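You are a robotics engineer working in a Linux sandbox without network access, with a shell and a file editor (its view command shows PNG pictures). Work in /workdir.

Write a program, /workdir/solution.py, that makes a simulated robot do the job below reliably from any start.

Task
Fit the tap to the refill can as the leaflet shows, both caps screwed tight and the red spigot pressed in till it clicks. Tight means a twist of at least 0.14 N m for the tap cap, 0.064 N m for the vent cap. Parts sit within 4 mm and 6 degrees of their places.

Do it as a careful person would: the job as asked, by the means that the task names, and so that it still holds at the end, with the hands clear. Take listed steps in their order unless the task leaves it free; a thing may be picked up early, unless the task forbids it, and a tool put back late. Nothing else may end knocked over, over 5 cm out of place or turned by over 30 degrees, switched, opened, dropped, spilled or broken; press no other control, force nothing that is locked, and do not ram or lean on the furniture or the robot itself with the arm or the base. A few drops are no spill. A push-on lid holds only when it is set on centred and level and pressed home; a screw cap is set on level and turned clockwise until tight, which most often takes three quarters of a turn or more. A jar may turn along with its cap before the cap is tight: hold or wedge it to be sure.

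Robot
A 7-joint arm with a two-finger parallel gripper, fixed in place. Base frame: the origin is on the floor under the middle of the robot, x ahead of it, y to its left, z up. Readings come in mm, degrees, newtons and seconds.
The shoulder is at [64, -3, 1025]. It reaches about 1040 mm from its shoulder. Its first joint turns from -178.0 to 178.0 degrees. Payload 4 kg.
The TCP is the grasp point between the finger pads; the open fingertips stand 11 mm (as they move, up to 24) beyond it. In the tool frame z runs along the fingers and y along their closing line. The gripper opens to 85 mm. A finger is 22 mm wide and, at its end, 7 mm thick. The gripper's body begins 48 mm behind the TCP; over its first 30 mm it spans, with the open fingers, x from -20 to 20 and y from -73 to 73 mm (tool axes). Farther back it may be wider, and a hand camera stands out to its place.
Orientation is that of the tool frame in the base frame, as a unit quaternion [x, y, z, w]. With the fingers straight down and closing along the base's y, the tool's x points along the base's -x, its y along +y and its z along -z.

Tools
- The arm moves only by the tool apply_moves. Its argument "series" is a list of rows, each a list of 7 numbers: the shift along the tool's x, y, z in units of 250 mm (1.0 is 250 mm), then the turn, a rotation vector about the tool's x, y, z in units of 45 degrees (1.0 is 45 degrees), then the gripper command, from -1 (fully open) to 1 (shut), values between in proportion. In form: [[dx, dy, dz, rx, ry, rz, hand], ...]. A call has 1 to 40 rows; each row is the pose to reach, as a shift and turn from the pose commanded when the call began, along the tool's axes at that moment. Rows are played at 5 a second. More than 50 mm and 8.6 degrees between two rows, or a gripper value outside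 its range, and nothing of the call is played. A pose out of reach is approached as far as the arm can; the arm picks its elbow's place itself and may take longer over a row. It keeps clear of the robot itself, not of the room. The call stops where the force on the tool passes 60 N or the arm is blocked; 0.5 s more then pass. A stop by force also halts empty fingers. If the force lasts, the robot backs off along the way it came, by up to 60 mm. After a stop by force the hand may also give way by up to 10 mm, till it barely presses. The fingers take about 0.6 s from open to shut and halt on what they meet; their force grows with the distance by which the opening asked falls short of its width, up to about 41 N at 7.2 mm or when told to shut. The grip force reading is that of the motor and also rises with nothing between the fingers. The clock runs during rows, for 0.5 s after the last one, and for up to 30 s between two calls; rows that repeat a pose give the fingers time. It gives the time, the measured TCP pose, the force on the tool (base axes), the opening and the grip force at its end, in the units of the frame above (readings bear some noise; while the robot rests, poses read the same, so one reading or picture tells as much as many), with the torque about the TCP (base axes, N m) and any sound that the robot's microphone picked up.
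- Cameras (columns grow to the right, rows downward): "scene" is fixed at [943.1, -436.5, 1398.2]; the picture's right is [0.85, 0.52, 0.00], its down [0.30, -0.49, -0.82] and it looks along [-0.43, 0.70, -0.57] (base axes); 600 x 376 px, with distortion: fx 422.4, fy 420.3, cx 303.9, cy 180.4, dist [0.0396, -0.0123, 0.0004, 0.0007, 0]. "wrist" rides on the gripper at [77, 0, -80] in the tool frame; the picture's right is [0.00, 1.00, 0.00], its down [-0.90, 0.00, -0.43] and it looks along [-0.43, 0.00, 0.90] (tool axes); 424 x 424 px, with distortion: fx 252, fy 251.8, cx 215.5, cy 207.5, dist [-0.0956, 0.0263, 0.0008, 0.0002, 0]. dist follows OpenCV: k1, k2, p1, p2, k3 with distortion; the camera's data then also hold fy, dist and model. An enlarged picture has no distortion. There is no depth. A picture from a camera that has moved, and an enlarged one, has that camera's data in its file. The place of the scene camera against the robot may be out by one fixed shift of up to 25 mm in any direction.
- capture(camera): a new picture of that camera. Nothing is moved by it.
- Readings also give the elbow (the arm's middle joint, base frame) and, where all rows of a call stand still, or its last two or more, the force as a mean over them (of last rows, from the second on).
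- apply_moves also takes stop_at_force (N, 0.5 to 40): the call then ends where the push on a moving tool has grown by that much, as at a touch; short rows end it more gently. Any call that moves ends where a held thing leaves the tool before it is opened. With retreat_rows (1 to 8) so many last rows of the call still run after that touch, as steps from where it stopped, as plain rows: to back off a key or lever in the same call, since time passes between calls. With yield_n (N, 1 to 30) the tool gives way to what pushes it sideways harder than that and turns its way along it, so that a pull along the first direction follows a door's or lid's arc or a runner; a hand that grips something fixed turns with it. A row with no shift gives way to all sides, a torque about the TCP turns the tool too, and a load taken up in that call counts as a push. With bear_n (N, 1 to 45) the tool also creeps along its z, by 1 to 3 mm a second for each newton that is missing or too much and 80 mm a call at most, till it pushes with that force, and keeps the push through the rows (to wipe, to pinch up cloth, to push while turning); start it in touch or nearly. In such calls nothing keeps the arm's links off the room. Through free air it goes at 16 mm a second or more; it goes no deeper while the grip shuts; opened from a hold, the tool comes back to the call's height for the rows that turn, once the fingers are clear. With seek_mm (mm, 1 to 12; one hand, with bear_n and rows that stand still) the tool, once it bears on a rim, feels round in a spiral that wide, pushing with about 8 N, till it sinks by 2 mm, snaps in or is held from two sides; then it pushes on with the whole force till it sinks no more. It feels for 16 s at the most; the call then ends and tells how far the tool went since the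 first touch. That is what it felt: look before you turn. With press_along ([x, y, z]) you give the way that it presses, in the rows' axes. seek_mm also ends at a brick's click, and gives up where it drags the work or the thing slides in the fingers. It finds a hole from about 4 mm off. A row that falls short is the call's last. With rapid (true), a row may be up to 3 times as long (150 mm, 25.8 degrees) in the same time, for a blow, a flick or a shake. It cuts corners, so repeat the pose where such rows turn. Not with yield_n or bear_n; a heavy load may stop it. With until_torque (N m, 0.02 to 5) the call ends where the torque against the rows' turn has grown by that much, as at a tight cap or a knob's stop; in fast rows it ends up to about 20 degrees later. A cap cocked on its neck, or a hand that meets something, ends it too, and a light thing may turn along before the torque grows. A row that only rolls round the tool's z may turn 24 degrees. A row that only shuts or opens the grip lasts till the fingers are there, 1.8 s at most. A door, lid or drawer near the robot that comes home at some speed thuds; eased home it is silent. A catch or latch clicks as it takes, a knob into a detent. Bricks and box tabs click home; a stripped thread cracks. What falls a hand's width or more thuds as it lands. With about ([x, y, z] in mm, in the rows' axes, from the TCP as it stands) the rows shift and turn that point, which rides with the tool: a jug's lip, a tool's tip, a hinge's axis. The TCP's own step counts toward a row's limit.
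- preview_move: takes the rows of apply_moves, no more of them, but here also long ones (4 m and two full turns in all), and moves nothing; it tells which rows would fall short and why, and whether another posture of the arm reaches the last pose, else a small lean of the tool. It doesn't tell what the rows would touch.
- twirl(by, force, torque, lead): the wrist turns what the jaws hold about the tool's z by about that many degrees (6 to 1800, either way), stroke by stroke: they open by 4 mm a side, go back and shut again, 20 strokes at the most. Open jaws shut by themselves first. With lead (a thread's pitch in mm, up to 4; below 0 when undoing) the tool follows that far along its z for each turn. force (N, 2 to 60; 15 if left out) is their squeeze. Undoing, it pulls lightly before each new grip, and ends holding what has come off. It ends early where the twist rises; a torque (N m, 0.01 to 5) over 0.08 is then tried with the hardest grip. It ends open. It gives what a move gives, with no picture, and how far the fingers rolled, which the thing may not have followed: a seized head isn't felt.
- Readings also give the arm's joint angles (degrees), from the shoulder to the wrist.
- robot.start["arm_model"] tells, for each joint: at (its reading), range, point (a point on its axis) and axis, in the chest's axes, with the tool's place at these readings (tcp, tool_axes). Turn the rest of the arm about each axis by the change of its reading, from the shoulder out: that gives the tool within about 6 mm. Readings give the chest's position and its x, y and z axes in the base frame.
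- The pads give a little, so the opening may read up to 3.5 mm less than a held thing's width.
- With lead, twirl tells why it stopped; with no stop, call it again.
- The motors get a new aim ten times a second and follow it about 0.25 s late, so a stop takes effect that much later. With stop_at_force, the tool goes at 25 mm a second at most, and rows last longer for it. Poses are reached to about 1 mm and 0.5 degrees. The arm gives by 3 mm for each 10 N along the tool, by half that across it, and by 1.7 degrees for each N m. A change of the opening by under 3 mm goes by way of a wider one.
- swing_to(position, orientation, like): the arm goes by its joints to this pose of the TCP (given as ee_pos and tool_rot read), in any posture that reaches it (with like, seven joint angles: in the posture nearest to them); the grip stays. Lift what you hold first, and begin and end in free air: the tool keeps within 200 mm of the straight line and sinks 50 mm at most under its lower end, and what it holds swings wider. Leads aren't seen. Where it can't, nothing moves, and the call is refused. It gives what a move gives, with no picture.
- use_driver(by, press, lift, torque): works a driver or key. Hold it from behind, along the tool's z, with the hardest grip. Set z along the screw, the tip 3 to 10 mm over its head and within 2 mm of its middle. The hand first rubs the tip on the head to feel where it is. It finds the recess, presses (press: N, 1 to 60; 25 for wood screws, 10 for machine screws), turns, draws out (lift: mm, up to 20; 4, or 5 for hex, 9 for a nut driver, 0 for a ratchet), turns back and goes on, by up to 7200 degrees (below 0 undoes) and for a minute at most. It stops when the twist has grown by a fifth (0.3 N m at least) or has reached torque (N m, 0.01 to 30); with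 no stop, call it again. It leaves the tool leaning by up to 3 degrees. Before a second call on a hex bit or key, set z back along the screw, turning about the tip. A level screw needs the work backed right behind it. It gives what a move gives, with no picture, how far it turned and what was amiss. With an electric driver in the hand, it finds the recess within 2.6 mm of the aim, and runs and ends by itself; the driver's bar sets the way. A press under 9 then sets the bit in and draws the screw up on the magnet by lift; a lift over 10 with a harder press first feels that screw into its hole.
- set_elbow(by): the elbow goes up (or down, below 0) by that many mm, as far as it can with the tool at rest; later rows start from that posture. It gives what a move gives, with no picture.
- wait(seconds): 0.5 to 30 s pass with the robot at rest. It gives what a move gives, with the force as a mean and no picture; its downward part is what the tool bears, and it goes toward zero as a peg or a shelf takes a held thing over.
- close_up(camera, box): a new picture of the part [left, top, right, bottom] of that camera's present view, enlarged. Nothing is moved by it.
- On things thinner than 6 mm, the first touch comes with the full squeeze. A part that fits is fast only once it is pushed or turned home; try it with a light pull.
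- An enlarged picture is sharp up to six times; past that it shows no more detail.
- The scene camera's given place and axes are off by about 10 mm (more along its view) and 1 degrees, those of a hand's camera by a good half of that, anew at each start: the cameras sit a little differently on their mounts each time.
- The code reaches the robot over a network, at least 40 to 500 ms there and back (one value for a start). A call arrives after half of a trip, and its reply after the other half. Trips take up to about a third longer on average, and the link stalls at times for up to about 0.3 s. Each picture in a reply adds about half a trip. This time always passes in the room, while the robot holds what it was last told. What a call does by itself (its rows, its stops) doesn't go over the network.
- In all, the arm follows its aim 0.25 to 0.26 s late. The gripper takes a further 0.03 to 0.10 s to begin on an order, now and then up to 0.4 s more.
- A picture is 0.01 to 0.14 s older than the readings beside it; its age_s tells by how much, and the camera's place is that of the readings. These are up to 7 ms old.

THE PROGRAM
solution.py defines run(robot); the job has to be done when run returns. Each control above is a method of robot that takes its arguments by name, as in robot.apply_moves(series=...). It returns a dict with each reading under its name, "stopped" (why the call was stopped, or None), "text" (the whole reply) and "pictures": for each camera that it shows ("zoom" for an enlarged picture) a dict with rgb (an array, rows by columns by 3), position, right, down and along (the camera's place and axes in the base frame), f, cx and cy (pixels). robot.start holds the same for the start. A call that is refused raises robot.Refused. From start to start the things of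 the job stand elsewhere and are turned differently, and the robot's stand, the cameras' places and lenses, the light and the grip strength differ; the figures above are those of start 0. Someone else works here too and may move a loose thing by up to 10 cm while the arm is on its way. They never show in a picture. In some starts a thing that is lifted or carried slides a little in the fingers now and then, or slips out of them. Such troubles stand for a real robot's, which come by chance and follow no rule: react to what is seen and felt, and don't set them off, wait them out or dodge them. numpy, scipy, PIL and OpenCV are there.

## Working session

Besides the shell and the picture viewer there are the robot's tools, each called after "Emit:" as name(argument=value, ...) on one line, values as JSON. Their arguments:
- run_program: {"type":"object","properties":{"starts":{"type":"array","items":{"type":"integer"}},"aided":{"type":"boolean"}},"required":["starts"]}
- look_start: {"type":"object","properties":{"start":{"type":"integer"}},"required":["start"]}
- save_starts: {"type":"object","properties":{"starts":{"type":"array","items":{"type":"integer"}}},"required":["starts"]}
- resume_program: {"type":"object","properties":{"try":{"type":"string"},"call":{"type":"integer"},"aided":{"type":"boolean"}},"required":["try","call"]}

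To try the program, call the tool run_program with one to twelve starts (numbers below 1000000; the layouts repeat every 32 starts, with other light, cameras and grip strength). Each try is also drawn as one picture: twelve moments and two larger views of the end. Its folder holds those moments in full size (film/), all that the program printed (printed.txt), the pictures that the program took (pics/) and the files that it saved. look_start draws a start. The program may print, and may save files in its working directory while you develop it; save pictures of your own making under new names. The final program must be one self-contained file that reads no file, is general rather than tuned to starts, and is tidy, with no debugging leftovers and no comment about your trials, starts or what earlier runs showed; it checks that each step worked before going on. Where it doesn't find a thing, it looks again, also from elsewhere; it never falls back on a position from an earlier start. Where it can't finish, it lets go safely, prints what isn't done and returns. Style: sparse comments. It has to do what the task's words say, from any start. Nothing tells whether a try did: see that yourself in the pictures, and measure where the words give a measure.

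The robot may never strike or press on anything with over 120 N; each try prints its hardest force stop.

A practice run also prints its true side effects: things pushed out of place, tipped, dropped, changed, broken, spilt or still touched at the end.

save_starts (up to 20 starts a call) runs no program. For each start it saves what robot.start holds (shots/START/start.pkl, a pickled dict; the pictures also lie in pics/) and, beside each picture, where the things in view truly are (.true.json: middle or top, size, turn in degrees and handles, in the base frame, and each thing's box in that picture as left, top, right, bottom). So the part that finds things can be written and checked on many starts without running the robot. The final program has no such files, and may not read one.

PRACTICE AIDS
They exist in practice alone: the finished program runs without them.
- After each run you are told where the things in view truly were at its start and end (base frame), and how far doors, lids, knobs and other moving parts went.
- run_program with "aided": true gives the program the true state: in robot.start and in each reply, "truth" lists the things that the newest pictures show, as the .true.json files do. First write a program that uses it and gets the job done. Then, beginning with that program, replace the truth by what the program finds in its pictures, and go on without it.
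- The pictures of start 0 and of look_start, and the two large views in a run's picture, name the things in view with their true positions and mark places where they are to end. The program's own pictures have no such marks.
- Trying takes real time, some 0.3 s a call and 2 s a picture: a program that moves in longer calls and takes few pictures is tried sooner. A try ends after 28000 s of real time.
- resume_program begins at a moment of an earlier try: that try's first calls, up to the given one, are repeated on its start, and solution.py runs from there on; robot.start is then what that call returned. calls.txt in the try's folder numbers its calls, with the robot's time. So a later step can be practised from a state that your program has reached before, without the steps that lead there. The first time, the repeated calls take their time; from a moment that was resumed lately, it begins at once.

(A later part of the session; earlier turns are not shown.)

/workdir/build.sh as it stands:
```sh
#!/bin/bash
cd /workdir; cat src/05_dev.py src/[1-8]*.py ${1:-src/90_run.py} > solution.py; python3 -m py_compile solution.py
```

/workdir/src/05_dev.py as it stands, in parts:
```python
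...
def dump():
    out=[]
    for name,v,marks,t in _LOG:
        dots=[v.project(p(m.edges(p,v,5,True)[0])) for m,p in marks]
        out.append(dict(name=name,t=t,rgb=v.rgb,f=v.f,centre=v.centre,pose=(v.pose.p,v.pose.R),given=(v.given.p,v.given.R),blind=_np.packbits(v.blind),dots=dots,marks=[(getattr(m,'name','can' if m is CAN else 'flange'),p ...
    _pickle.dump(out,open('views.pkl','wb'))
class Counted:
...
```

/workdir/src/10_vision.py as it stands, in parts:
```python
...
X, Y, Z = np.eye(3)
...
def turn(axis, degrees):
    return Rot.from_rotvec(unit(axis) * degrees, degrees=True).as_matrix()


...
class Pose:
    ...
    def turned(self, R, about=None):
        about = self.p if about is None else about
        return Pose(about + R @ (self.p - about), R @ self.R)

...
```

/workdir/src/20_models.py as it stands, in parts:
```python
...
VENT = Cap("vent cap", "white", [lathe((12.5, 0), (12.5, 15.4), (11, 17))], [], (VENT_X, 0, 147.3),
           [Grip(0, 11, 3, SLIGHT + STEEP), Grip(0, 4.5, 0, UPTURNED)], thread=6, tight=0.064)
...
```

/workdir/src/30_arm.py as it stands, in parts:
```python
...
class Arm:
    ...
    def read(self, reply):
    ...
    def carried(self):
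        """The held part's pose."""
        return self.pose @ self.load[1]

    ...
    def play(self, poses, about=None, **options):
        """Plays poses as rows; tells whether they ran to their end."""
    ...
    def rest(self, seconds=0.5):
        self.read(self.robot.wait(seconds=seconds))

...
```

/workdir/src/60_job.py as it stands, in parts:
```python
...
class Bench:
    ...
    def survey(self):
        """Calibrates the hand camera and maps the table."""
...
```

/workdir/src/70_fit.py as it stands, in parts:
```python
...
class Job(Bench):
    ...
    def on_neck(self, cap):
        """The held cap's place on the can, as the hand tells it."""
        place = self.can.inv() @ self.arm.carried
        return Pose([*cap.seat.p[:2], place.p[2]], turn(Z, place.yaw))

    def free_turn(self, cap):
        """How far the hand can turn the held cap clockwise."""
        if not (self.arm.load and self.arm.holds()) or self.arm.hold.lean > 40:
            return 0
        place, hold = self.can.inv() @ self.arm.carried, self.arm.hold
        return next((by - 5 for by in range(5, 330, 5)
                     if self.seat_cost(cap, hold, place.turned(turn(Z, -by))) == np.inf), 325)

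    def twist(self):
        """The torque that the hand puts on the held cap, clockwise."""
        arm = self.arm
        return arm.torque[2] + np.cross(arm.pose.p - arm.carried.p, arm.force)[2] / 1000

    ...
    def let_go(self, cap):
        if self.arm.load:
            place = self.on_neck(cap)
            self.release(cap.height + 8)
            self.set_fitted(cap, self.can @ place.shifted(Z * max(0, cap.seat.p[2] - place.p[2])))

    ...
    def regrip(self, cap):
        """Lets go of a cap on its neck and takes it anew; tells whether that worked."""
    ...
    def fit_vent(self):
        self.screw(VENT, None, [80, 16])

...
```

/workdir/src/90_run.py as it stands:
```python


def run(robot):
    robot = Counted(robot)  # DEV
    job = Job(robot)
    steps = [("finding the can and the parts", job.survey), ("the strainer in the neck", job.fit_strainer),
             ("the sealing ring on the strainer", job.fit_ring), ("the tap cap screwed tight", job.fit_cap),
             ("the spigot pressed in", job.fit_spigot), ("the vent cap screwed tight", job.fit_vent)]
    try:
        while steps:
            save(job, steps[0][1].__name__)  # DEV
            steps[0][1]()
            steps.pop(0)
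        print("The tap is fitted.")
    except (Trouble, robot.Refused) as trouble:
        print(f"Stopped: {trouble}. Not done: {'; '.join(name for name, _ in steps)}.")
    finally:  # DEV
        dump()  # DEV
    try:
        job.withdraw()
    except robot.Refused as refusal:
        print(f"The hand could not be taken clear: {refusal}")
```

```bash
cd /workdir && cat src/15_hand.py src/20_models.py src/30_arm.py
```

```text
# ---------------------------------------------------------------- the hand, in the tool frame

SPARE = 14  # the fingers open by this much more than a part is wide


def tip(width):
    """How far the fingertips stand beyond the TCP at that opening."""
    return np.sqrt(57.15 ** 2 - (width / 2 - 5.85) ** 2) - 32.85


def finger_bodies(width):
    """Each finger's pad and the links behind it."""
    end, half, out = tip(width), width / 2, 62 + width / 8
    for side in ([1, 1, 1], [1, -1, 1]):
        yield np.vstack([box((-11, 11), (half, half + 7.5), [end]), box((-11, 11), (half, half + 14), [end - 38])]) * side
        yield np.vstack([box((-19, 19), (half, half + 22), [end - 38]), box((-20, 20), (0, out), (-48, -80))]) * side


@functools.cache
def hand_points(width):
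    """Points over the surface of the fingers, the camera and the wrist."""
    def grid(xs, ys, zs, step):
        return box(*(np.linspace(a, b, int(np.ceil((b - a) / step)) + 1) for a, b in (xs, ys, zs)))

    end, half, out = tip(width), width / 2, 62 + width / 8
    finger = np.vstack([box((-11, 0, 11), (half, half + 7.5), [end]),
                        box((-11, 11), (half + 1, half + 10), [end - 12]),
                        box((-11, 11), (half + 1, half + 14), [end - 25]),
                        box((-19, 0, 19), (half + 2, half + 22), [end - 40]),
                        box((-16, 0, 16), [(half + 22 + out) / 2], [(end - 40 - 48) / 2]),
                        box((-20, 0, 20), (12, 30, 48, out), [-48]), box((-20, 0, 20), [out], (-64, -80))])
    return np.vstack([finger, finger * [1, -1, 1],
                      grid((60, 98), (-16, 16), (-98, -62), 19), grid((-58, -38), (-16, 16), (-115, -75), 21),
                      grid((50, 78), (-52, 52), (-160, -128), 35), circle(38, -80, n=10),
                      *(circle(47, z, n=10) for z in (-120, -170, -220, -270)), circle(60, -320, n=10)])


@functools.cache
def margins(width):
    """The room that each of the hand's points wants: none at the fingertips, more farther back."""
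    return np.clip((tip(width) - hand_points(width)[:, 2] - 5) / 5, 0, 12)


class Hold(Pose):
    """The tool's pose in a part's frame, with the width between the pads."""

    def __init__(self, p, R, width):
        super().__init__(p, R)
        self.width = round(width)

    @property
    def lean(self):
        return 180 - self.tilt


def grasp(pinch, lowest, width, spin, lean):
    """Pads on the z axis at height `pinch`, reaching down to `lowest`; they close along `spin` and lean about it."""
    y = turn(Z, spin) @ X
    z = turn(y, lean) @ -Z
    room = (pinch - lowest - 11 * abs(np.sin(np.radians(lean)))) / np.cos(np.radians(min(abs(lean), 60)))
    bite = np.clip(room, min(pinch - lowest, 6 if 60 < abs(lean) < 120 else 4), 12)
    return Hold(pinch * Z - (tip(width) - bite) * z, np.array([np.cross(y, z), y, z]).T, width)


def flipped(hold):
    """The same hold with the camera on the other side."""
    return Hold(hold.p, hold.R @ turn(Z, 180), hold.width)


# ---------------------------------------------------------------- the things, in mm, each standing on its origin

def both_ways(leans):
    return [side * lean for lean in leans for side in ((1, -1) if lean % 180 else (1,))]


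SLIGHT, STEEP, UPTURNED = (0, 7, 14, 21, 28, 36), (45, 54, 63, 72, 81, 90), (99, 108, 117, 126, 135, 144, 162, 180)
Grip = collections.namedtuple("Grip", "body pinch lowest leans spins cost", defaults=(range(0, 360, 15), 0))


class Part(Model):
    """A part to be fitted, with its place on the can and the ways to grip it.

    `period` is the turn after which it looks the same (0: any), `crown` what shows of it once fitted,
    `leeway` how far the pads keep from the bodies that they don't grip, and `ends` whether it can be
    pinched end to end.
    """

    def __init__(self, name, colour, bodies, rims, seat, grips, squeeze=8, period=0, leeway=1, ends=True,
                 hole=None, crown=None):
        super().__init__(colour, bodies, rims, hole)
        self.name, self.seat, self.grips, self.crown = name, Pose(seat), grips, crown or self
        self.squeeze, self.period, self.leeway, self.ends = squeeze, period, leeway, ends
        self.height = self.points[:, 2].max()

    def hold(self, grip, spin, lean):
        """That grip's hold, or None where a finger would meet another body of the part."""
        body = self.solids[grip.body]
        width = np.ptp(body.points @ turn(Z, spin) @ X)
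        hold = grasp(grip.pinch, grip.lowest, width, spin, lean)
        pads = hold(box(np.linspace(-11, 11, 5), (-width / 2, width / 2), tip(width) - np.arange(0, 45, 5)))
        return hold if all(s is body or s.gap(pads).min() > self.leeway for s in self.solids) else None

    def holds(self):
        every = [(self.hold(grip, spin, lean), grip.cost)
                 for grip in self.grips for lean in both_ways(grip.leans) for spin in grip.spins]
        for z, y in itertools.product(circle(1, 0, n=24), (Z, -Z) if self.ends else ()):
            every.append((Hold(self.middle - (tip(self.height) - 4) * z, np.array([np.cross(y, z), y, z]).T, self.height), 6))
        return {hold: cost for hold, cost in every if hold}

    def resting(self, R, point):
        """The pose, so turned, in which it lies on a level surface with its middle over the point."""
        pose = Pose(point - R @ self.middle, R)
        return pose.shifted(Z * (point[2] - pose(self.points)[:, 2].min()))

    def lying_tilt(self):
        return min(range(76, 91), key=lambda tilt: self.resting(turn(Y, tilt), 0 * Z)(self.middle)[2])

    def ways_to_lay(self, hold):
        """The turns, upright or lying, in which a table under the part leaves room for the hand."""
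        across = np.cross(Z, hold.axis) if 20 < hold.lean < 160 else hold.R[:, 1] * [1, 1, 0]
        return [R for R in (turn(across, tilt) for tilt in both_ways((0, self.lying_tilt)))
                if ((self.resting(R, 0 * Z) @ hold)(hand_points(hold.width))[:, 2] - margins(hold.width)).min() > -0.5]


class Cap(Part):
    """A screw cap: set on, it stands `thread` over its seat; it is tight from a twist of `tight`."""
    PITCH = 5.0

    def __init__(self, *arguments, thread, tight, **options):
        super().__init__(*arguments, **options)
        self.thread, self.tight = thread, tight


VENT_X, CAN_TOP, NECK_TOP, VENT_TOP = 95.0, 145.0, 167.0, 161.0

# The can's origin is under its big neck, x runs to its handle, and the label faces -y.
CAN = Model("yellow",
            [rounded(box((-30.2, 110.2), (-43.2, 43.2), (14.5, CAN_TOP - 14.5)), 14.5),
             lathe((23.6, CAN_TOP), (23.6, NECK_TOP)),
             lathe((8.4, CAN_TOP), (8.4, VENT_TOP), x=VENT_X),
             rounded([(125, 0, 45), (151, 0, 45), (160.7, 0, 55), (160.7, 0, 115), (151, 0, 124.5), (125, 0, 124.5)], 8.7)],
            [circle(23.6, NECK_TOP), circle(19.4, NECK_TOP), circle(8.4, VENT_TOP, VENT_X), circle(4.7, VENT_TOP, VENT_X)])
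NECKS = CAN.solids[1:3]

FLANGE = Model("white", [lathe((23.4, 36.2), (23.4, 37.7)), lathe((16.6, 37.7), (16.6, 41))],
               [circle(23.4, 37.7), circle(16.6, 41), circle(13.7, 41)], hole=circle(13.7, 41))
STRAINER = Part("strainer", "white", [lathe((13, 0), (17.5, 4), (17.5, 36.2)), *(s.points for s in FLANGE.solids)],
                FLANGE.rims, (0, 0, 131.5), [Grip(1, 37, 33, SLIGHT + STEEP), Grip(0, 12, 6, UPTURNED)],
                squeeze=5, crown=FLANGE)
RING = Part("sealing ring", "black", [lathe((23.2, 0), (23.2, 4))], [circle(17.4, 4)],
            (0, 0, 169.3), [Grip(0, 3.5, -1.5, SLIGHT), Grip(0, 3.5, 0.7, (0, 4), cost=2)],
            squeeze=5, ends=False, hole=circle(17.4, 4))
CAP = Cap("tap cap", "blue",
          [lathe((28, 0), (28, 24)), lathe((13.4, 24), (13.4, 50)), lathe((5.7, 12.5), (5.7, 34)) @ turn(X, 90).T + 37.4 * Z],
          [circle(8.8, 50), circle(13.4, 50)], (0, 0, 152.8), [Grip(0, 15, 5, SLIGHT + STEEP + UPTURNED)],
          period=360, leeway=3, ends=False, thread=10.5, tight=0.14)
HEAD = Model("red", [lathe((12.4, 23.3), (12.4, 26)), rounded(box((-15.3, 15.3), (-1.4, 1.4), (28.6, 39.8)), 2.2)])
SPIGOT = Part("spigot", "red", [lathe((6.7, 0), (8.3, 2.8), (8.3, 23.3)), *(s.points for s in HEAD.solids)], [],
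              (0, 0, CAP.seat.p[2] + 26.5),
              [Grip(2, 36, 27.5, SLIGHT, (90, 270)), Grip(0, 11, 9, (90, 103, 116, 129), cost=3),
               *(Grip(2, 35, 26, SLIGHT + STEEP, (off, 180 + off), 3 + abs(off) / 8) for off in both_ways((0, 10, 20, 30)))],
              period=180, crown=HEAD)
VENT = Cap("vent cap", "white", [lathe((12.5, 0), (12.5, 15.4), (11, 17))], [], (VENT_X, 0, 147.3),
           [Grip(0, 11, 3, SLIGHT + STEEP), Grip(0, 4.5, 0, UPTURNED)], thread=6, tight=0.064)
PARTS = (STRAINER, RING, CAP, SPIGOT, VENT)

BOARD_TOP, HOLDER = 10.0, np.array([45.0, 6.0, 0])
BOARD = Model("wood", [box((-85, 85), (-100, 100), (0, BOARD_TOP)), lathe((21, 10), (21, 24)) + [-42, -60, 0],
                       lathe((14, 10), (14, 36)) + HOLDER])


# ---------------------------------------------------------------- the arm

class Room:
    """What the hand has to keep clear of."""

    def __init__(self):
        self.table = None
        self.things = {}
        self.clutter = None

    def gap(self, points, without=(), table=True):
        """The least distance of each set of points (the last two axes) from the room."""
        flat = points.reshape(-1, 3)
        gap = np.full(len(flat), 100.0)
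        if table and self.table is not None:
            gap = np.minimum(gap, flat[:, 2] - self.table)
        for model, pose in self.things.items():
            if model not in without:
                near = np.flatnonzero(np.linalg.norm(flat - pose.p, axis=1) < model.span + 45)
                local = pose.local(flat[near])
                for solid in model.solids:
                    if len(near) and solid not in without:
                        gap[near] = np.minimum(gap[near], solid.gap(local))
        if self.clutter is not None:
            gap = np.minimum(gap, self.clutter.query(flat, distance_upper_bound=45)[0] - 4)
        return gap.reshape(points.shape[:-1]).min(-1)


class Arm:
    """Moves the tool through absolute poses, with the elbow kept up."""

    def __init__(self, robot, room):
        self.robot, self.room = robot, room
        start, model = robot.start, robot.start["arm_model"]
        points = np.array(model["point"])
        self.shoulder = np.array(start["chest position"]) + [points[0, 0], points[0, 1], points[1, 2]]
        self.upper, self.fore, self.hand = (np.linalg.norm(a - b) for a, b in (
            (points[3], points[1]), (points[5], points[3]), (model["tcp"], points[5])))
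        self.stretch = self.upper + self.fore - 13
        self.command = -1.0
        self.load = None
        self.heard = ""
        self.read(start)
        self.aim = self.pose

    def read(self, reply):
        self.reply = reply
        self.pose = Pose(reply["ee_pos"], Rot.from_quat(reply["tool_rot"]).as_matrix())
        self.width = reply["gripper_width"]
        self.joints = np.array(reply["joint angles"])
        self.force = np.array(reply.get("mean force", reply["ft_force"]))
        self.torque = np.array(reply["ft_torque"])
        self.stopped = reply.get("stopped")
        self.heard += str(reply.get("heard", ""))
        trace(self)  # DEV

    def forearm(self, w):
        """The forearm's axes, z along it and x below it, with the elbow up and the wrist that far from the shoulder."""
        d = np.linalg.norm(w)
        pitch = np.arcsin(w[2] / d) - np.arccos(np.clip((self.fore ** 2 + d ** 2 - self.upper ** 2) / (2 * self.fore * d), -1, 1))
        side = unit(np.array([-w[1], w[0], 0]))
        along = np.array([side[1] * np.cos(pitch), -side[0] * np.cos(pitch), np.sin(pitch)])
        return np.array([np.cross(side, along), side, along]).T

    def hinge(self, p, z):
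        """The sixth joint's axis."""
        return unit(np.cross(self.forearm(p - self.hand * z - self.shoulder)[:, 2], z) + 1e-9)

    def roll(self, pose):
        """The last joint's angle at that pose."""
        hinge, y = self.hinge(pose.p, pose.axis), -pose.R[:, 1]
        return np.degrees(np.arctan2(np.cross(y, hinge) @ pose.axis, hinge @ y))

    def rolled(self, p, z, roll):
        y = -turn(-z, roll) @ self.hinge(p, z)
        return Pose(p, np.array([np.cross(y, z), y, z]).T)

    def reaches(self, pose, roll_limit=160, least_bend=15):
        w = pose.p - self.hand * pose.axis - self.shoulder
        if not 330 < np.linalg.norm(w) < self.stretch:
            return False
        z = pose.axis @ self.forearm(w)
        return least_bend < angle(z, Z) < 112 and abs(heading(z)) < 115 and abs(self.roll(pose)) < roll_limit

    def strain(self, pose):
        """A cost for poses near the arm's limits or far from its present roll."""
        reach, roll = np.linalg.norm(pose.p - self.hand * pose.axis - self.shoulder), self.roll(pose)
        return max(0, reach + 18 - self.stretch) / 6 + max(0, abs(roll) - 135) / 15 + abs(roll - self.joints[6]) / 200

    @property
    def hold(self):
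        """The tool's pose on the held part."""
        pose = self.load[1].inv()
        return Hold(pose.p, pose.R, self.width)

    @property
    def carried(self):
        """The held part's pose."""
        return self.pose @ self.load[1]

    def points(self):
        points = hand_points(round(max(self.width, 42.5 * (1 - self.command))))
        if self.load:
            part, held = self.load
            points = np.vstack([points, held(part.points[::8])])
        return points

    def play(self, poses, about=None, **options):
        """Plays poses as rows; tells whether they ran to their end."""
        for first in range(0, len(poses), 40):
            chunk = poses[first:first + 40]
            steps = [self.aim.inv() @ pose for pose in chunk]
            rows = [[*(s.p / 250), *(Rot.from_matrix(s.R).as_rotvec(degrees=True) / 45), self.command] for s in steps]
            self.read(self.robot.apply_moves(series=np.array(rows).tolist(), **options))
            if self.stopped or "bear_n" in options or np.linalg.norm(self.pose.p - chunk[-1].p) > 14:
                self.aim = self.pose
                return not self.stopped and "bear_n" in options
            self.aim = chunk[-1]
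        return True

    def line(self, goal, step=30.0, swing=7.0, **options):
        shift = goal.p - self.aim.p
        twist = Rot.from_matrix(goal.R @ self.aim.R.T).as_rotvec(degrees=True)
        n = int(max(1, np.ceil(np.linalg.norm(shift) / step), np.ceil(np.linalg.norm(twist) / swing)))
        return self.play([Pose(self.aim.p + shift * t, Rot.from_rotvec(twist * t, degrees=True).as_matrix() @ self.aim.R)
                          for t in np.arange(1, n + 1) / n], **options)

    def settle(self, goal):
        """Goes to a pose nearby and takes out what the arm falls short of it."""
        for _ in range(4):
            self.line(goal, step=15, swing=4)
            miss, twist = self.pose.p - goal.p, Rot.from_matrix(self.pose.R @ goal.R.T).as_rotvec(degrees=True)
            askew = np.linalg.norm(twist) > 0.9
            if self.stopped or np.linalg.norm(miss) < 0.7 and not askew:
                break
            self.aim = Pose(goal.p + 0.6 * miss, Rot.from_rotvec(0.7 * twist * askew, degrees=True).as_matrix() @ goal.R)

    def preset(self, width):
        """Sets the opening that the fingers take during the next move."""
        self.command = float(np.clip(1 - width / 42.5, -1, 1))

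    def grip(self, width):
        self.preset(width)
        self.play([self.aim] * 3)

    def holds(self):
        return self.reply["gripper_force"] > 3 and self.width > 2.5

    def rest(self, seconds=0.5):
        self.read(self.robot.wait(seconds=seconds))

    def route(self, goal, level):
        """Poses up to that height of the TCP, round the shoulder and down to the goal."""
        def raised(pose):
            w = pose.p - self.hand * pose.axis - self.shoulder
            z = min(w[2] + max(level - pose.p[2], 0), max(w[2], 500))
            inward = min(1, np.sqrt((self.stretch + 3) ** 2 - z ** 2) / np.hypot(w[0], w[1]))
            return pose.shifted(np.r_[w[:2] * inward, z] - w)

        def state(pose):
            w = pose.p - self.hand * pose.axis - self.shoulder
            z = pose.axis @ self.forearm(w)
            return np.r_[np.hypot(w[0], w[1]), heading(w), w[2], heading(z), angle(z, Z), self.roll(pose)]

        def pose_of(s):
            w = turn(Z, s[1]) @ [s[0], 0, s[2]]
            z = self.forearm(w) @ turn(Z, s[3]) @ turn(Y, s[4]) @ Z
            return self.rolled(self.shoulder + w + self.hand * z, z, s[5])

        def upright(p, q):
            n = int(np.ceil(np.linalg.norm(q.p - p.p) / 38))
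            return [Pose(p.p + (q.p - p.p) * k / n, p.R) for k in range(1, n + 1)]

        first, last = raised(self.aim), raised(goal)
        a, b = state(first), state(last)
        for s, roll in ((a, self.joints[6]), (b, self.roll(goal))):
            s[5] = roll + wrap(s[5] - roll)
        n = 1
        while n < 200:
            across = [pose_of(a + (b - a) * k / n) for k in range(1, n + 1)]
            stride = max(max(np.linalg.norm(q.p - p.p) / 40, turn_between(p, q) / 8) for p, q in itertools.pairwise([first] + across))
            if stride < 1:
                break
            n = int(n * stride) + 1
        return upright(self.aim, first) + across + upright(last, goal) + [goal]

    def travel(self, goal):
        """Goes to the goal by the lowest way that is clear."""
        points = self.points()
        ends = self.room.gap(np.array([self.aim(points), goal(points)]))
        low, best = min(self.aim.p[2], goal.p[2]), None
        for level in low + np.arange(0, 400, 45):
            poses = self.route(goal, level)
            want = np.minimum(28, np.min([gap - 2 + 0.25 * np.linalg.norm([q.p - end.p for q in poses], axis=1)
                                          for gap, end in zip(ends, (self.aim, goal))], axis=0))
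            spare = (self.room.gap(np.array([q(points) for q in poses])) - want).min()
            if best is None or spare > best[0] + 1:
                best = spare, poses
            if spare >= 0:
                break
        note("travel", len(best[1]), round(best[0], 1), goal.p, round(self.roll(goal)))  # DEV
        done = self.play(best[1] + [goal] * 2)
        if done and abs(self.joints[2]) > 42:
            self.read(self.robot.set_elbow(by=250))
            self.aim = self.pose
        return done
```

```bash
cd /workdir && ls runs/020*; grep -n "" runs/020_start9/printed.txt | cut -c1-1200; tail -45 runs/020_start9/notes.txt | cut -c1-220
```

```text
calls.txt
film
film.png
heldtap.pkl
heldven.pkl
notes.txt
pics
printed.txt
solution.py
spigot.pkl
trace.txt
views.pkl
1:tap cap -1 [(-19.4, -0.34, -53.0, -34.0), (-17.6, -0.37, -52.0, -34.0), (-16.4, -0.27, -50.0, -34.0), (-14.4, -0.28, -49.0, -34.0), (-13.0, -0.13, -47.0, -34.0), (-11.6, -0.12, -46.0, -34.0), (-10.1, -0.16, -44.0, -34.0), (-8.4, -0.16, -42.0, -34.0), (-6.8, -0.02, -41.0, -34.0), (-5.4, -0.05, -39.0, -34.0), (-4.0, -0.01, -38.0, -34.0), (-2.5, -0.1, -37.0, -34.0), (-1.0, 0.04, -35.0, -34.0), (0.5, -0.04, -34.0, -34.0), (2.2, -0.05, -32.0, -34.0), (3.6, 0.04, -30.0, -34.0)]
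2:vent cap -1 [(-71.8, -0.02, -157.0, -36.0), (-70.0, -0.0, -155.0, -36.0), (-68.5, 0.01, -154.0, -36.0), (-67.0, 0.01, -153.0, -36.0), (-65.6, 0.04, -152.0, -36.0), (-64.3, -0.06, -152.0, -36.0), (-62.7, -0.02, -150.0, -36.0), (-61.3, -0.11, -149.0, -36.0), (-59.6, 0.07, -148.0, -36.0), (-58.1, 0.02, -147.0, -36.0), (-56.4, 0.01, -146.0, -36.0), (-55.1, -0.05, -145.0, -36.0), (-53.7, -0.0, -144.0, -36.0), (-52.1, -0.0, -143.0, -36.0), (-50.5, 0.02, -142.0, -36.0), (-49.1, -0.01, -141.0, -36.0)]
[575] SAVED heldven call 338
[579]   lowered [-0.54 -0.16 -0.35] 1.1 [ 0.8  1.2 -0.2] False
[582]   rolled 20 of 20 [ 95.13  -0.83 152.65] yaw 40 T 0.02 [-1.  -1.7  7.5] 24.8 J [-19.9  14.5] 
[585] travel 17 1.4 [413.23 480.19 944.29] 148
[593]   target [-0.75 -0.49  0.  ] -0.29 0.86 0.93
[593]   regrip lean 0 [-0.   -0.    0.05] 1.5 1.0 0.84
[604]   rolled 120 of 120 [ 94.86   1.18 151.  ] yaw -79 T -0.03 [-0.1 -3.1  8.6] 24.7 J [16.9 35.7] 
[607] travel 10 1.5 [412.19 479.32 942.64] -37
[614]   target [0.79 1.26 0.  ] -0.44 0.84 0.79
[614]   regrip lean 0 [-0.   -0.   -0.11] 0.5 0.98 0.72
[626]   rolled 115 of 115 [ 95.56  -0.02 149.09] yaw 167 T 0.01 [ 0.1 -2.6  8.7] 25.0 J [  52.6 -128.4] 
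[629] travel 16 2.0 [412.55 480.   940.73] -38
[637]   target [0.24 0.52 0.  ] -0.1 0.81 0.78
[637]   regrip lean 0 [-0.   -0.    1.22] -5.4 0.98 0.72
[650]   rolled 115 of 115 [ 95.66  -0.22 148.91] yaw 46 T 0.03 [-0.3 -3.5  8.5] 24.5 J [  50.1 -130.1] 
[653] travel 38 1.3 [412.69 480.39 940.55] 141
[665]   target [-1.27 -1.3   0.  ] 0.61 0.89 0.94
[665]   regrip lean 0 [-0.   -0.    0.34] -14.9 1.0 0.8
[675]   rolled 69 of 69 [ 95.05   0.82 148.25] yaw -37 T 0.08 [ 0.2 -0.4  6.6] 24.9 J [-0.6 72.9] 
[676] !! ['roll_cap', 'drive'] stopped in row 6: the torque grew by the amount asked; the commanded pose is now the measu 
[676]   rolled 15 of 36 [ 94.78   1.33 147.76] yaw -53 T -0.07 [-0.4 -0.7  1.2] 24.9 J [ 2.4 59.2] STOP
[678]   rolled 2 of 2 [ 94.65   1.27 147.66] yaw -54 T 0.13 [-1.1 -2.7  8.5] 24.9 J [ 2.8 57.6] 
[679]   rolled 2 of 2 [ 94.61   1.33 147.66] yaw -56 T 0.11 [-1.  -2.   8.6] 24.9 J [ 3.2 55.8] 
[680]   rolled 2 of 2 [ 94.67   1.33 147.55] yaw -58 T 0.16 [-2.3 -1.6  6.6] 24.9 J [ 3.6 54.1] 
[681]   rolled 2 of 2 [ 94.59   1.47 147.45] yaw -60 T 0.15 [-0.9 -1.9  7.2] 24.9 J [ 4.  52.2] 
[681]   target [-0.45  1.5   0.  ] 0.0 0.88 0.65
[683]   rolled 2 of 2 [ 95.8    0.67 147.35] yaw -62 T 0.1 [-1.   0.2  6. ] 24.5 J [ 4.5 50.5] 
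[684]   rolled 2 of 2 [ 95.86   0.55 147.25] yaw -64 T 0.09 [-0.4 -1.6  7.8] 24.5 J [ 5.  48.4] 
[686]   rolled 2 of 2 [ 95.82   0.86 147.16] yaw -66 T 0.16 [-1.  -1.7  8.3] 24.5 J [ 5.3 46.8] 
[687]   rolled 2 of 2 [ 95.95   1.04 147.36] yaw -68 T 0.12 [-1.5 -0.8  9. ] 24.5 J [ 5.7 45.2] 
[687]   target [ 0.35 -0.07  0.  ] 0.02 0.9 0.61
[688]   rolled 2 of 2 [ 95.65   0.8  147.26] yaw -70 T 0.21 [-1.4 -1.5  8.1] 24.7 J [ 6.  43.6] 
[690]   rolled 2 of 2 [ 95.71   0.8  147.16] yaw -72 T 0.23 [-1.1 -0.5  6.4] 24.7 J [ 6.5 41.7] 
[690] TURNED 454.2202709108067
[692] travel 5 26.0 [ 415.37  475.23 1091.26] 30
[695] travel 13 72.0 [ 342.64  362.65 1037.81] 34
[699] travel 9 72.0 [ 466.3   416.55 1050.91] 36
[703] can [336.53 537.02 739.72] -36.51 sup [0.8, 0.84, 0.71]
[703] travel 9 72.0 [ 395.3   472.73 1029.72] 36
[707] travel 8 72.0 [ 444.22  426.98 1016.07] 23
[710] travel 12 72.0 [370.3  389.85 986.89] 18
[714] examine vent cap [ 95.17  -0.27 147.74] tilt 0.7 yaw -68.8 0.98 0.77
[714] travel 12 2.0 [412.88 480.49 939.38] -39
[721]   target [0.39 0.5  0.  ] -0.46 0.77 0.78
[721]   regrip lean 0 [-0.   -0.    0.04] -4.1 0.94 0.72
```

```bash
cd /workdir && awk '$1>672 && $1<760' runs/020_start9/trace.txt | grep -v '^[0-9.]* play<travel' | cut -c1-230 | head -60; python3 - <<'E'
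import json,glob
f=sorted(glob.glob('/workdir/shots/9/pics/*scene*.true.json')+glob.glob('/workdir/shots/9/*.true.json'))
print(f)
print(open(f[0]).read()[:2500])
E
```

```text
674.8 play<roll_cap<drive p [412.5, 480.4, 915.7] yaw -52.9 lean 0.4 F [0.2, -0.4, 6.6] T [-0.13, 0.11, 0.08] w 24.9 34.1 q [54, 45, -1, 63, 1, 72, 73]  
676.5 play<roll_cap<drive p [412.4, 480.8, 915.2] yaw -68.0 lean 0.4 F [-0.4, -0.7, 1.2] T [0.0, -0.01, -0.07] w 24.9 33.6 q [55, 45, 2, 64, -2, 72, 59] stopped in row 6: the torque grew by the amount asked; the commanded p 
677.8 play<roll_cap<tighten p [412.3, 480.8, 915.1] yaw -69.9 lean 0.3 F [-1.1, -2.7, 8.5] T [-0.16, 0.2, 0.13] w 24.9 34.1 q [55, 45, 3, 64, -2, 72, 58]  
679.0 play<roll_cap<tighten p [412.3, 480.8, 915.1] yaw -71.9 lean 0.4 F [-1.0, -2.0, 8.6] T [-0.08, 0.07, 0.11] w 24.9 34.1 q [55, 45, 3, 64, -2, 71, 56]  
680.2 play<roll_cap<tighten p [412.3, 481.0, 915.0] yaw -73.6 lean 0.5 F [-2.3, -1.6, 6.6] T [-0.08, 0.03, 0.16] w 24.9 33.9 q [56, 45, 4, 63, -2, 72, 54]  
681.4 play<roll_cap<tighten p [412.4, 481.1, 914.9] yaw -75.8 lean 0.2 F [-0.9, -1.9, 7.2] T [-0.13, 0.14, 0.15] w 24.9 33.9 q [56, 45, 4, 63, -3, 72, 52]  
683.0 play<roll_cap<tighten p [412.4, 481.2, 914.8] yaw -77.7 lean 0.3 F [-1.0, 0.2, 6.0] T [-0.03, -0.04, 0.1] w 24.5 34.4 q [56, 45, 4, 63, -3, 72, 50]  
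684.2 play<roll_cap<tighten p [412.4, 481.2, 914.7] yaw -79.9 lean 0.4 F [-0.4, -1.6, 7.8] T [-0.02, 0.13, 0.09] w 24.5 34.1 q [56, 45, 5, 63, -3, 72, 48]  
685.7 play<roll_cap<tighten p [412.4, 481.3, 914.6] yaw -81.8 lean 0.5 F [-1.0, -1.7, 8.3] T [-0.04, -0.02, 0.16] w 24.5 34.0 q [56, 45, 5, 64, -4, 71, 47]  
686.9 play<roll_cap<tighten p [412.6, 481.3, 914.8] yaw -83.7 lean 0.5 F [-1.5, -0.8, 9.0] T [-0.12, 0.0, 0.12] w 24.5 33.4 q [56, 45, 6, 64, -4, 71, 45]  
688.4 play<roll_cap<tighten p [412.7, 481.3, 914.7] yaw -85.5 lean 0.3 F [-1.4, -1.5, 8.1] T [-0.05, 0.06, 0.21] w 24.7 33.6 q [57, 45, 6, 64, -4, 72, 44]  
689.6 play<roll_cap<tighten p [412.7, 481.3, 914.6] yaw -87.6 lean 0.3 F [-1.1, -0.5, 6.4] T [-0.02, 0.07, 0.23] w 24.7 33.3 q [57, 45, 6, 64, -5, 72, 42]  
691.5 play<grip<release p [412.7, 481.3, 914.6] yaw -87.4 lean 0.3 F [-0.11, 0.09, 0.01] T [0.04, 0.01, -0.02] w 39.2 0.1 q [57, 45, 6, 64, -4, 72, 42]  
692.5 play<line<release p [412.7, 480.5, 934.6] yaw -87.9 lean 0.5 F [-0.1, 0.5, -0.7] T [0.02, -0.02, -0.01] w 39.2 0.0 q [57, 44, 6, 62, -4, 74, 41]  
718.9 play<line<settle p [412.9, 479.2, 933.4] yaw -165.8 lean 0.3 F [-0.21, -0.07, -0.06] T [0.02, 0.0, -0.01] w 39.2 0.1 q [63, 45, 21, 62, -15, 76, -30]  
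719.7 play<line<settle p [412.7, 480.7, 937.2] yaw -165.8 lean 0.3 F [-0.5, -0.2, -0.5] T [0.01, -0.03, 0.01] w 39.2 0.1 q [63, 45, 21, 61, -15, 77, -30]  
720.5 play<line<settle p [413.3, 480.7, 938.6] yaw -165.8 lean 0.3 F [-0.3, 0.4, -0.2] T [-0.01, 0.05, -0.01] w 39.2 0.0 q [63, 45, 21, 61, -15, 77, -30]  
721.3 play<line<settle p [412.3, 480.5, 939.5] yaw -165.8 lean 0.3 F [-0.7, 0.8, 0.0] T [-0.01, 0.01, -0.02] w 39.2 0.0 q [63, 45, 21, 61, -15, 77, -30]  
722.7 play<line<settle p [412.6, 480.5, 935.8] yaw -166.3 lean 0.4 F [-0.1, 0.2, 0.3] T [0.01, -0.01, -0.01] w 39.2 0.1 q [63, 45, 21, 61, -15, 77, -30]  
724.2 play<line<regrip p [412.6, 480.9, 913.2] yaw -166.3 lean 0.4 F [0.1, -0.1, -0.1] T [0.04, -0.03, -0.01] w 39.2 0.0 q [63, 46, 21, 64, -16, 73, -30]  
725.6 play<grip<regrip p [412.9, 480.3, 914.3] yaw -166.2 lean 0.3 F [0.2, -0.71, 0.91] T [-0.01, 0.0, 0.01] w 24.4 33.2 q [63, 46, 21, 64, -16, 74, -30]  
726.8 play<probe<run p [412.8, 480.1, 914.4] yaw -165.1 lean 0.3 F [-0.74, -2.1, 7.14] T [0.09, 0.01, -0.02] w 24.4 33.9 q [63, 46, 20, 64, -15, 73, -29]  
728.1 play<probe<run p [412.7, 480.1, 914.3] yaw -163.3 lean 0.3 F [-0.16, -2.35, 8.55] T [-0.04, 0.03, 0.0] w 24.4 33.9 q [63, 46, 20, 64, -15, 73, -27]  
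729.5 play<probe<run p [412.8, 480.2, 914.3] yaw -161.8 lean 0.1 F [-0.9, -2.17, 7.9] T [-0.03, -0.01, 0.01] w 24.4 33.5 q [63, 46, 20, 64, -15, 73, -26]  
730.9 play<probe<run p [412.8, 480.2, 914.2] yaw -160.3 lean 0.4 F [-0.82, -2.03, 7.36] T [0.12, 0.14, 0.01] w 24.4 33.9 q [62, 46, 19, 64, -14, 73, -25]  
732.3 play<probe<run p [412.8, 480.1, 914.1] yaw -158.9 lean 0.3 F [-0.56, -2.06, 7.57] T [-0.01, 0.05, 0.04] w 24.4 33.7 q [62, 46, 19, 64, -14, 73, -24]  
733.6 play<probe<run p [412.7, 480.1, 914.0] yaw -157.6 lean 0.2 F [-0.99, -2.13, 8.75] T [-0.07, 0.04, -0.06] w 24.4 33.7 q [62, 45, 18, 64, -14, 72, -22]  
734.9 play<probe<run p [412.6, 480.2, 914.0] yaw -156.0 lean 0.1 F [-0.67, -2.08, 7.98] T [0.09, 0.1, -0.02] w 24.4 33.8 q [62, 45, 18, 64, -13, 72, -21]  
736.3 play<probe<run p [412.7, 480.1, 914.0] yaw -154.6 lean 0.1 F [-1.09, -1.16, 7.72] T [-0.01, 0.01, -0.11] w 24.4 33.5 q [62, 45, 18, 64, -13, 72, -20]  
737.8 play<probe<run p [412.7, 480.2, 914.0] yaw -152.9 lean 0.3 F [-0.69, -2.08, 7.73] T [-0.19, 0.03, 0.07] w 24.9 33.9 q [62, 46, 17, 64, -13, 73, -18]  
739.2 play<probe<run p [412.8, 480.1, 914.0] yaw -151.4 lean 0.2 F [-0.36, -2.57, 7.87] T [-0.01, 0.05, 0.02] w 24.9 33.5 q [61, 45, 17, 64, -13, 73, -17]  
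740.5 play<probe<run p [412.7, 480.1, 914.0] yaw -149.7 lean 0.3 F [-0.53, -2.3, 7.95] T [-0.01, 0.03, 0.01] w 24.9 33.6 q [61, 45, 16, 64, -12, 72, -15]  
742.1 play<probe<run p [412.6, 480.1, 913.9] yaw -148.4 lean 0.1 F [-0.43, -2.36, 7.61] T [-0.06, 0.06, -0.05] w 24.9 34.3 q [61, 45, 16, 64, -12, 72, -14]  
743.4 play<probe<run p [412.7, 480.1, 913.9] yaw -147.0 lean 0.2 F [-1.15, -2.2, 7.56] T [-0.16, -0.01, 0.0] w 24.9 34.0 q [61, 45, 16, 64, -12, 73, -13]  
744.8 play<probe<run p [412.7, 480.1, 913.8] yaw -145.4 lean 0.1 F [-0.66, -2.01, 7.74] T [-0.02, 0.01, 0.0] w 24.9 33.7 q [61, 45, 16, 64, -12, 72, -12]  
746.1 play<probe<run p [412.8, 480.1, 913.8] yaw -143.8 lean 0.3 F [-1.23, -2.69, 7.5] T [0.0, 0.03, 0.02] w 24.9 33.8 q [60, 45, 15, 64, -11, 72, -10]  
747.5 play<probe<run p [412.5, 480.2, 913.7] yaw -142.4 lean 0.1 F [-0.84, -2.46, 7.9] T [0.09, 0.05, -0.01] w 24.9 33.8 q [60, 45, 15, 64, -11, 72, -9]  
749.5 play<grip<release p [412.5, 480.2, 913.6] yaw -142.3 lean 0.1 F [0.24, -0.12, 0.02] T [0.03, 0.01, 0.01] w 40.6 0.1 q [60, 45, 15, 64, -11, 72, -9]  
750.5 play<line<release p [412.9, 480.5, 934.6] yaw -142.4 lean 0.1 F [-0.2, 0.2, 0.3] T [0.03, -0.02, 0.01] w 40.6 0.1 q [60, 44, 15, 62, -11, 75, -9]  
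['/workdir/shots/9/pics/000_scene.true.json']
{"time_s": 0.0, "things": [{"name": "refill can", "centre": [392.0, 498.0, 823.0], "size": [216.0, 112.0, 167.0], "yaw": -32.0, "tilt": 0, "foot_top_z": [740.0, 907.0], "box": [255, 121, 329, 206]}, {"name": "strainer cup", "centre": [712.0, 146.0, 761.0], "size": [47.0, 44.0, 41.0], "yaw": 73.0, "tilt": 0, "foot_top_z": [740.0, 781.0], "box": [393, 309, 421, 342]}, {"name": "sealing ring", "centre": [532.0, 238.0, 764.0], "size": [47.0, 47.0, 4.0], "yaw": -45.0, "tilt": 0, "foot_top_z": [762.0, 766.0], "box": [309, 255, 332, 273]}, {"name": "tap cap", "centre": [529.0, 389.0, 765.0], "size": [57.0, 62.0, 50.0], "yaw": -64.0, "tilt": 0, "foot_top_z": [740.0, 790.0], "box": [325, 207, 352, 235]}, {"name": "tap spigot", "centre": [636.0, 334.0, 771.0], "size": [36.0, 25.0, 42.0], "yaw": 4.0, "tilt": 0, "foot_top_z": [750.0, 792.0], "box": [372, 233, 391, 252]}, {"name": "vent cap", "centre": [493.0, 186.0, 748.0], "size": [25.0, 25.0, 17.0], "yaw": -129.0, "tilt": 0, "foot_top_z": [740.0, 757.0], "box": [286, 276, 300, 291]}]}
```

```bash
cd /workdir
cat > e15.py <<'E'
def steps(job,cap,name,by,n,press,limit):
    arm=job.arm;out=[]
    for k in range(n):
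        if by>0 and job.free_turn(cap)<by+5: job.regrip(cap);out.append('regrip')
        axis=arm.carried.p
        arm.play([arm.aim.turned(turn(Z,-by*t),axis) for t in (.5,1)],bear_n=press,press_along=(-Z@arm.aim.R).tolist())
        T=job.twist();Ts=[]
        for _ in range(3): arm.rest(0.5);Ts.append(round(float(job.twist()),2))
        tr={t['name']:t for t in job.robot.capture(camera='scene')['truth']}
        print(name,by,'hand %.1f z %.2f T %.2f'%(job.on_neck(cap).yaw,job.on_neck(cap).p[2],T),Ts,'true',tr.get(name,{}).get('yaw'),tr.get(name,{}).get('centre',[0]*3)[2],'can',tr['refill can']['yaw'],arm.heard,file=LOG,flush=True)
        if limit and T>limit: break
class J(Job):
    def tighten(s,cap):
        steps(s,cap,'vent cap',5,30,8,0.4)
        return True
def run(robot):
    global LOG; LOG=open('probe.txt','w')
    job=J(Counted(robot))
    try:
        job.survey();job.fit_vent()
        job.regrip(VENT)
        steps(job,VENT,'vent cap',-4,12,8,0)
        print(job.robot.wait(seconds=1)['text'])
        job.let_go(VENT)
    finally: dump()
E
./build.sh e15.py
```

```text
(no output)
```

Emit:
run_program(starts=[9,3], aided=true)

```text
start 9: the program crashed; ended at 85 s after 42 calls; force stops 0; side effects: ct vent is still touched; picture: runs/021_start9/film.png
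truly, at the start (base frame, mm): refill can middle [392.0, 498.0, 823.0], turned -32.0 degrees; strainer cup middle [712.0, 146.0, 761.0], turned 73.0 degrees; sealing ring middle [532.0, 238.0, 764.0], turned -45.0 degrees; tap cap middle [529.0, 389.0, 765.0], turned -64.0 degrees; tap spigot middle [636.0, 334.0, 771.0], turned 4.0 degrees; vent cap middle [493.0, 186.0, 748.0], turned -129.0 degrees
truly, at the end (base frame, mm): refill can middle [392.0, 498.0, 823.0], turned -32.0 degrees; strainer cup middle [712.0, 146.0, 761.0], turned 73.0 degrees; sealing ring middle [532.0, 238.0, 764.0], turned -45.0 degrees; tap cap middle [529.0, 389.0, 765.0], turned -64.0 degrees; tap spigot middle [636.0, 334.0, 771.0], turned 4.0 degrees; vent cap middle [417.0, 482.0, 917.0], turned -92.0 degrees; tap leaflet middle [724.0, 453.0, 873.0], turned -48.0 degrees; tap parts board middle [605.0, 251.0, 758.0], turned -45.0 degrees
Traceback (most recent call last):
  File "solution.py", line 1795, in run
    job.survey();job.fit_vent()
                 ~~~~~~~~~~~~^^
  File "solution.py", line 1735, in fit_vent
    self.screw(VENT, None, [80, 16])
    ~~~~~~~~~~^^^^^^^^^^^^^^^^^^^^^^
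  File "solution.py", line 1719, in screw
    save(self, "held" + cap.name[:3])  # DEV
    ~~~~^^^^^^^^^^^^^^^^^^^^^^^^^^^^^
  File "solution.py", line 38, in save
    with open(name+'.pkl','wb') as f: P(f).dump(job)
                                      ~~~~~~~~~^^^^^
_pickle.PicklingError: Can't pickle <class '<run_path>.J'>: import of module '<run_path>' failed

start 3: the program crashed; ended at 83 s after 27 calls; force stops 0; side effects: none; picture: runs/021_start3/film.png
truly, at the start (base frame, mm): refill can middle [328.0, 371.0, 823.0], turned -36.0 degrees; strainer cup middle [483.0, 273.0, 761.0], turned 74.0 degrees; sealing ring middle [568.0, 75.0, 764.0], turned -39.0 degrees; tap cap middle [498.0, 169.0, 765.0], turned 138.0 degrees; tap spigot middle [681.0, -23.0, 761.0], turned -165.0 degrees; vent cap middle [483.0, 437.0, 748.0], turned -51.0 degrees; soap bar middle [-4.0, 534.0, 751.0], turned -41.0 degrees; sample flask middle [63.0, 594.0, 750.0], turned -48.0 degrees
truly, at the end (base frame, mm): refill can middle [328.0, 371.0, 823.0], turned -36.0 degrees; strainer cup middle [483.0, 273.0, 761.0], turned 74.0 degrees; sealing ring middle [568.0, 75.0, 764.0], turned -39.0 degrees; tap cap middle [498.0, 169.0, 765.0], turned 138.0 degrees; tap spigot middle [681.0, -23.0, 761.0], turned -165.0 degrees; vent cap middle [483.0, 437.0, 748.0], turned -51.0 degrees; tap leaflet middle [743.0, 305.0, 873.0], turned -45.0 degrees; tap parts board middle [639.0, 96.0, 758.0], turned -39.0 degrees
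Traceback (most recent call last):
  File "solution.py", line 1795, in run
    job.survey();job.fit_vent()
                 ~~~~~~~~~~~~^^
  File "solution.py", line 1735, in fit_vent
    self.screw(VENT, None, [80, 16])
    ~~~~~~~~~~^^^^^^^^^^^^^^^^^^^^^^
  File "solution.py", line 1718, in screw
    seat = self.fetch(cap, seats_at(cap.seat.shifted(Z * cap.thread), yaws), heights)
  File "solution.py", line 1490, in fetch
    raise Trouble(f"the {part.name} lies where the hand cannot take it")
<run_path>.Trouble: the vent cap lies where the hand cannot take it
```

```bash
cd /workdir && sed -i '/^ *save(.*# DEV$/d' src/*.py && grep -n "save(" src/*.py; cat runs/021_start3/notes.txt | cut -c1-200
```

```text
src/05_dev.py:31:def save(job,name):
[0] travel 33 72.0 [ 577.08   54.84 1154.8 ] -80
[10] travel 7 72.0 [ 482.16  206.39 1104.8 ] -60
[13] travel 14 72.0 [ 420.73  374.33 1154.8 ] -10
[18] travel 13 72.0 [ 254.66  438.56 1114.8 ] 40
[23] travel 10 72.0 [  50.62  499.71 1154.8 ] 90
[27] travel 9 72.0 [ 267.97  376.16 1094.8 ] 130
[30] travel 10 72.0 [ 522.5   278.53 1134.8 ] 100
[34] CAL 497 311 [-0.77 -9.62 12.59  3.58  0.18 -7.43] [0.16 0.4  0.53 0.41 0.24 0.62]
[34] can [275.13 410.19 738.88] -35.7 overlap 0.83
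[34] leaflet 109 [584.76 322.4  738.88] -45.1 29.9 306 272
[34]   board 0.15 [700.23 173.14 738.88] 141.1
[34]   candidate strainer 0.97 [485.13 272.69 764.88]
[34]   candidate strainer 0.71 [817.63 110.19 764.88]
[34]   candidate strainer 0.68 [760.13 162.69 764.88]
[34]   candidate sealing ring 0.84 [567.63  75.19 762.88]
[34]   candidate sealing ring 0.33 [395.13 325.19 762.88]
[34]   candidate sealing ring 0.33 [492.63 282.69 752.88]
[34]   candidate tap cap 0.96 [500.13 170.19 764.88]
[34]   candidate tap cap 0.72 [ 805.13 -104.81  764.88]
[34]   candidate tap cap 0.2 [972.63 275.19 764.88]
[34]   candidate spigot 0.97 [680.13 -19.81 768.88]
[34]   candidate vent cap 0.97 [482.63 435.19 752.88]
[34]   candidate vent cap 0.78 [687.63 235.19 752.88]
[34]   candidate vent cap 0.77 [972.63 197.69 762.88]
[34] travel 8 72.0 [ 314.06  383.42 1112.2 ] 98
[52] travel 11 72.0 [ 436.24  279.36 1041.35] 81
[56] travel 23 72.0 [ 228.77  293.58 1077.83] -93
[64] can [274.72 409.94 739.24] -35.57 sup [0.92, 0.83, 0.83]
[64] travel 14 4.0 [461.7  448.27 927.99] -95
[70] travel 25 10.0 [446.32 452.85 925.05] 61
[77] travel 11 14.6 [471.16 374.46 918.57] 106
[82]     hollow 0.97 0.0
[82]     hollow 0.82 0.0
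[82]     hollow 0.9 -0.0
[82]   recognise vent cap [483.41 437.2  748.53] tilt 0.5 yaw 3 sup 0.96 ov 0.92 sh 0.97
[82]   holds 0 inf
```

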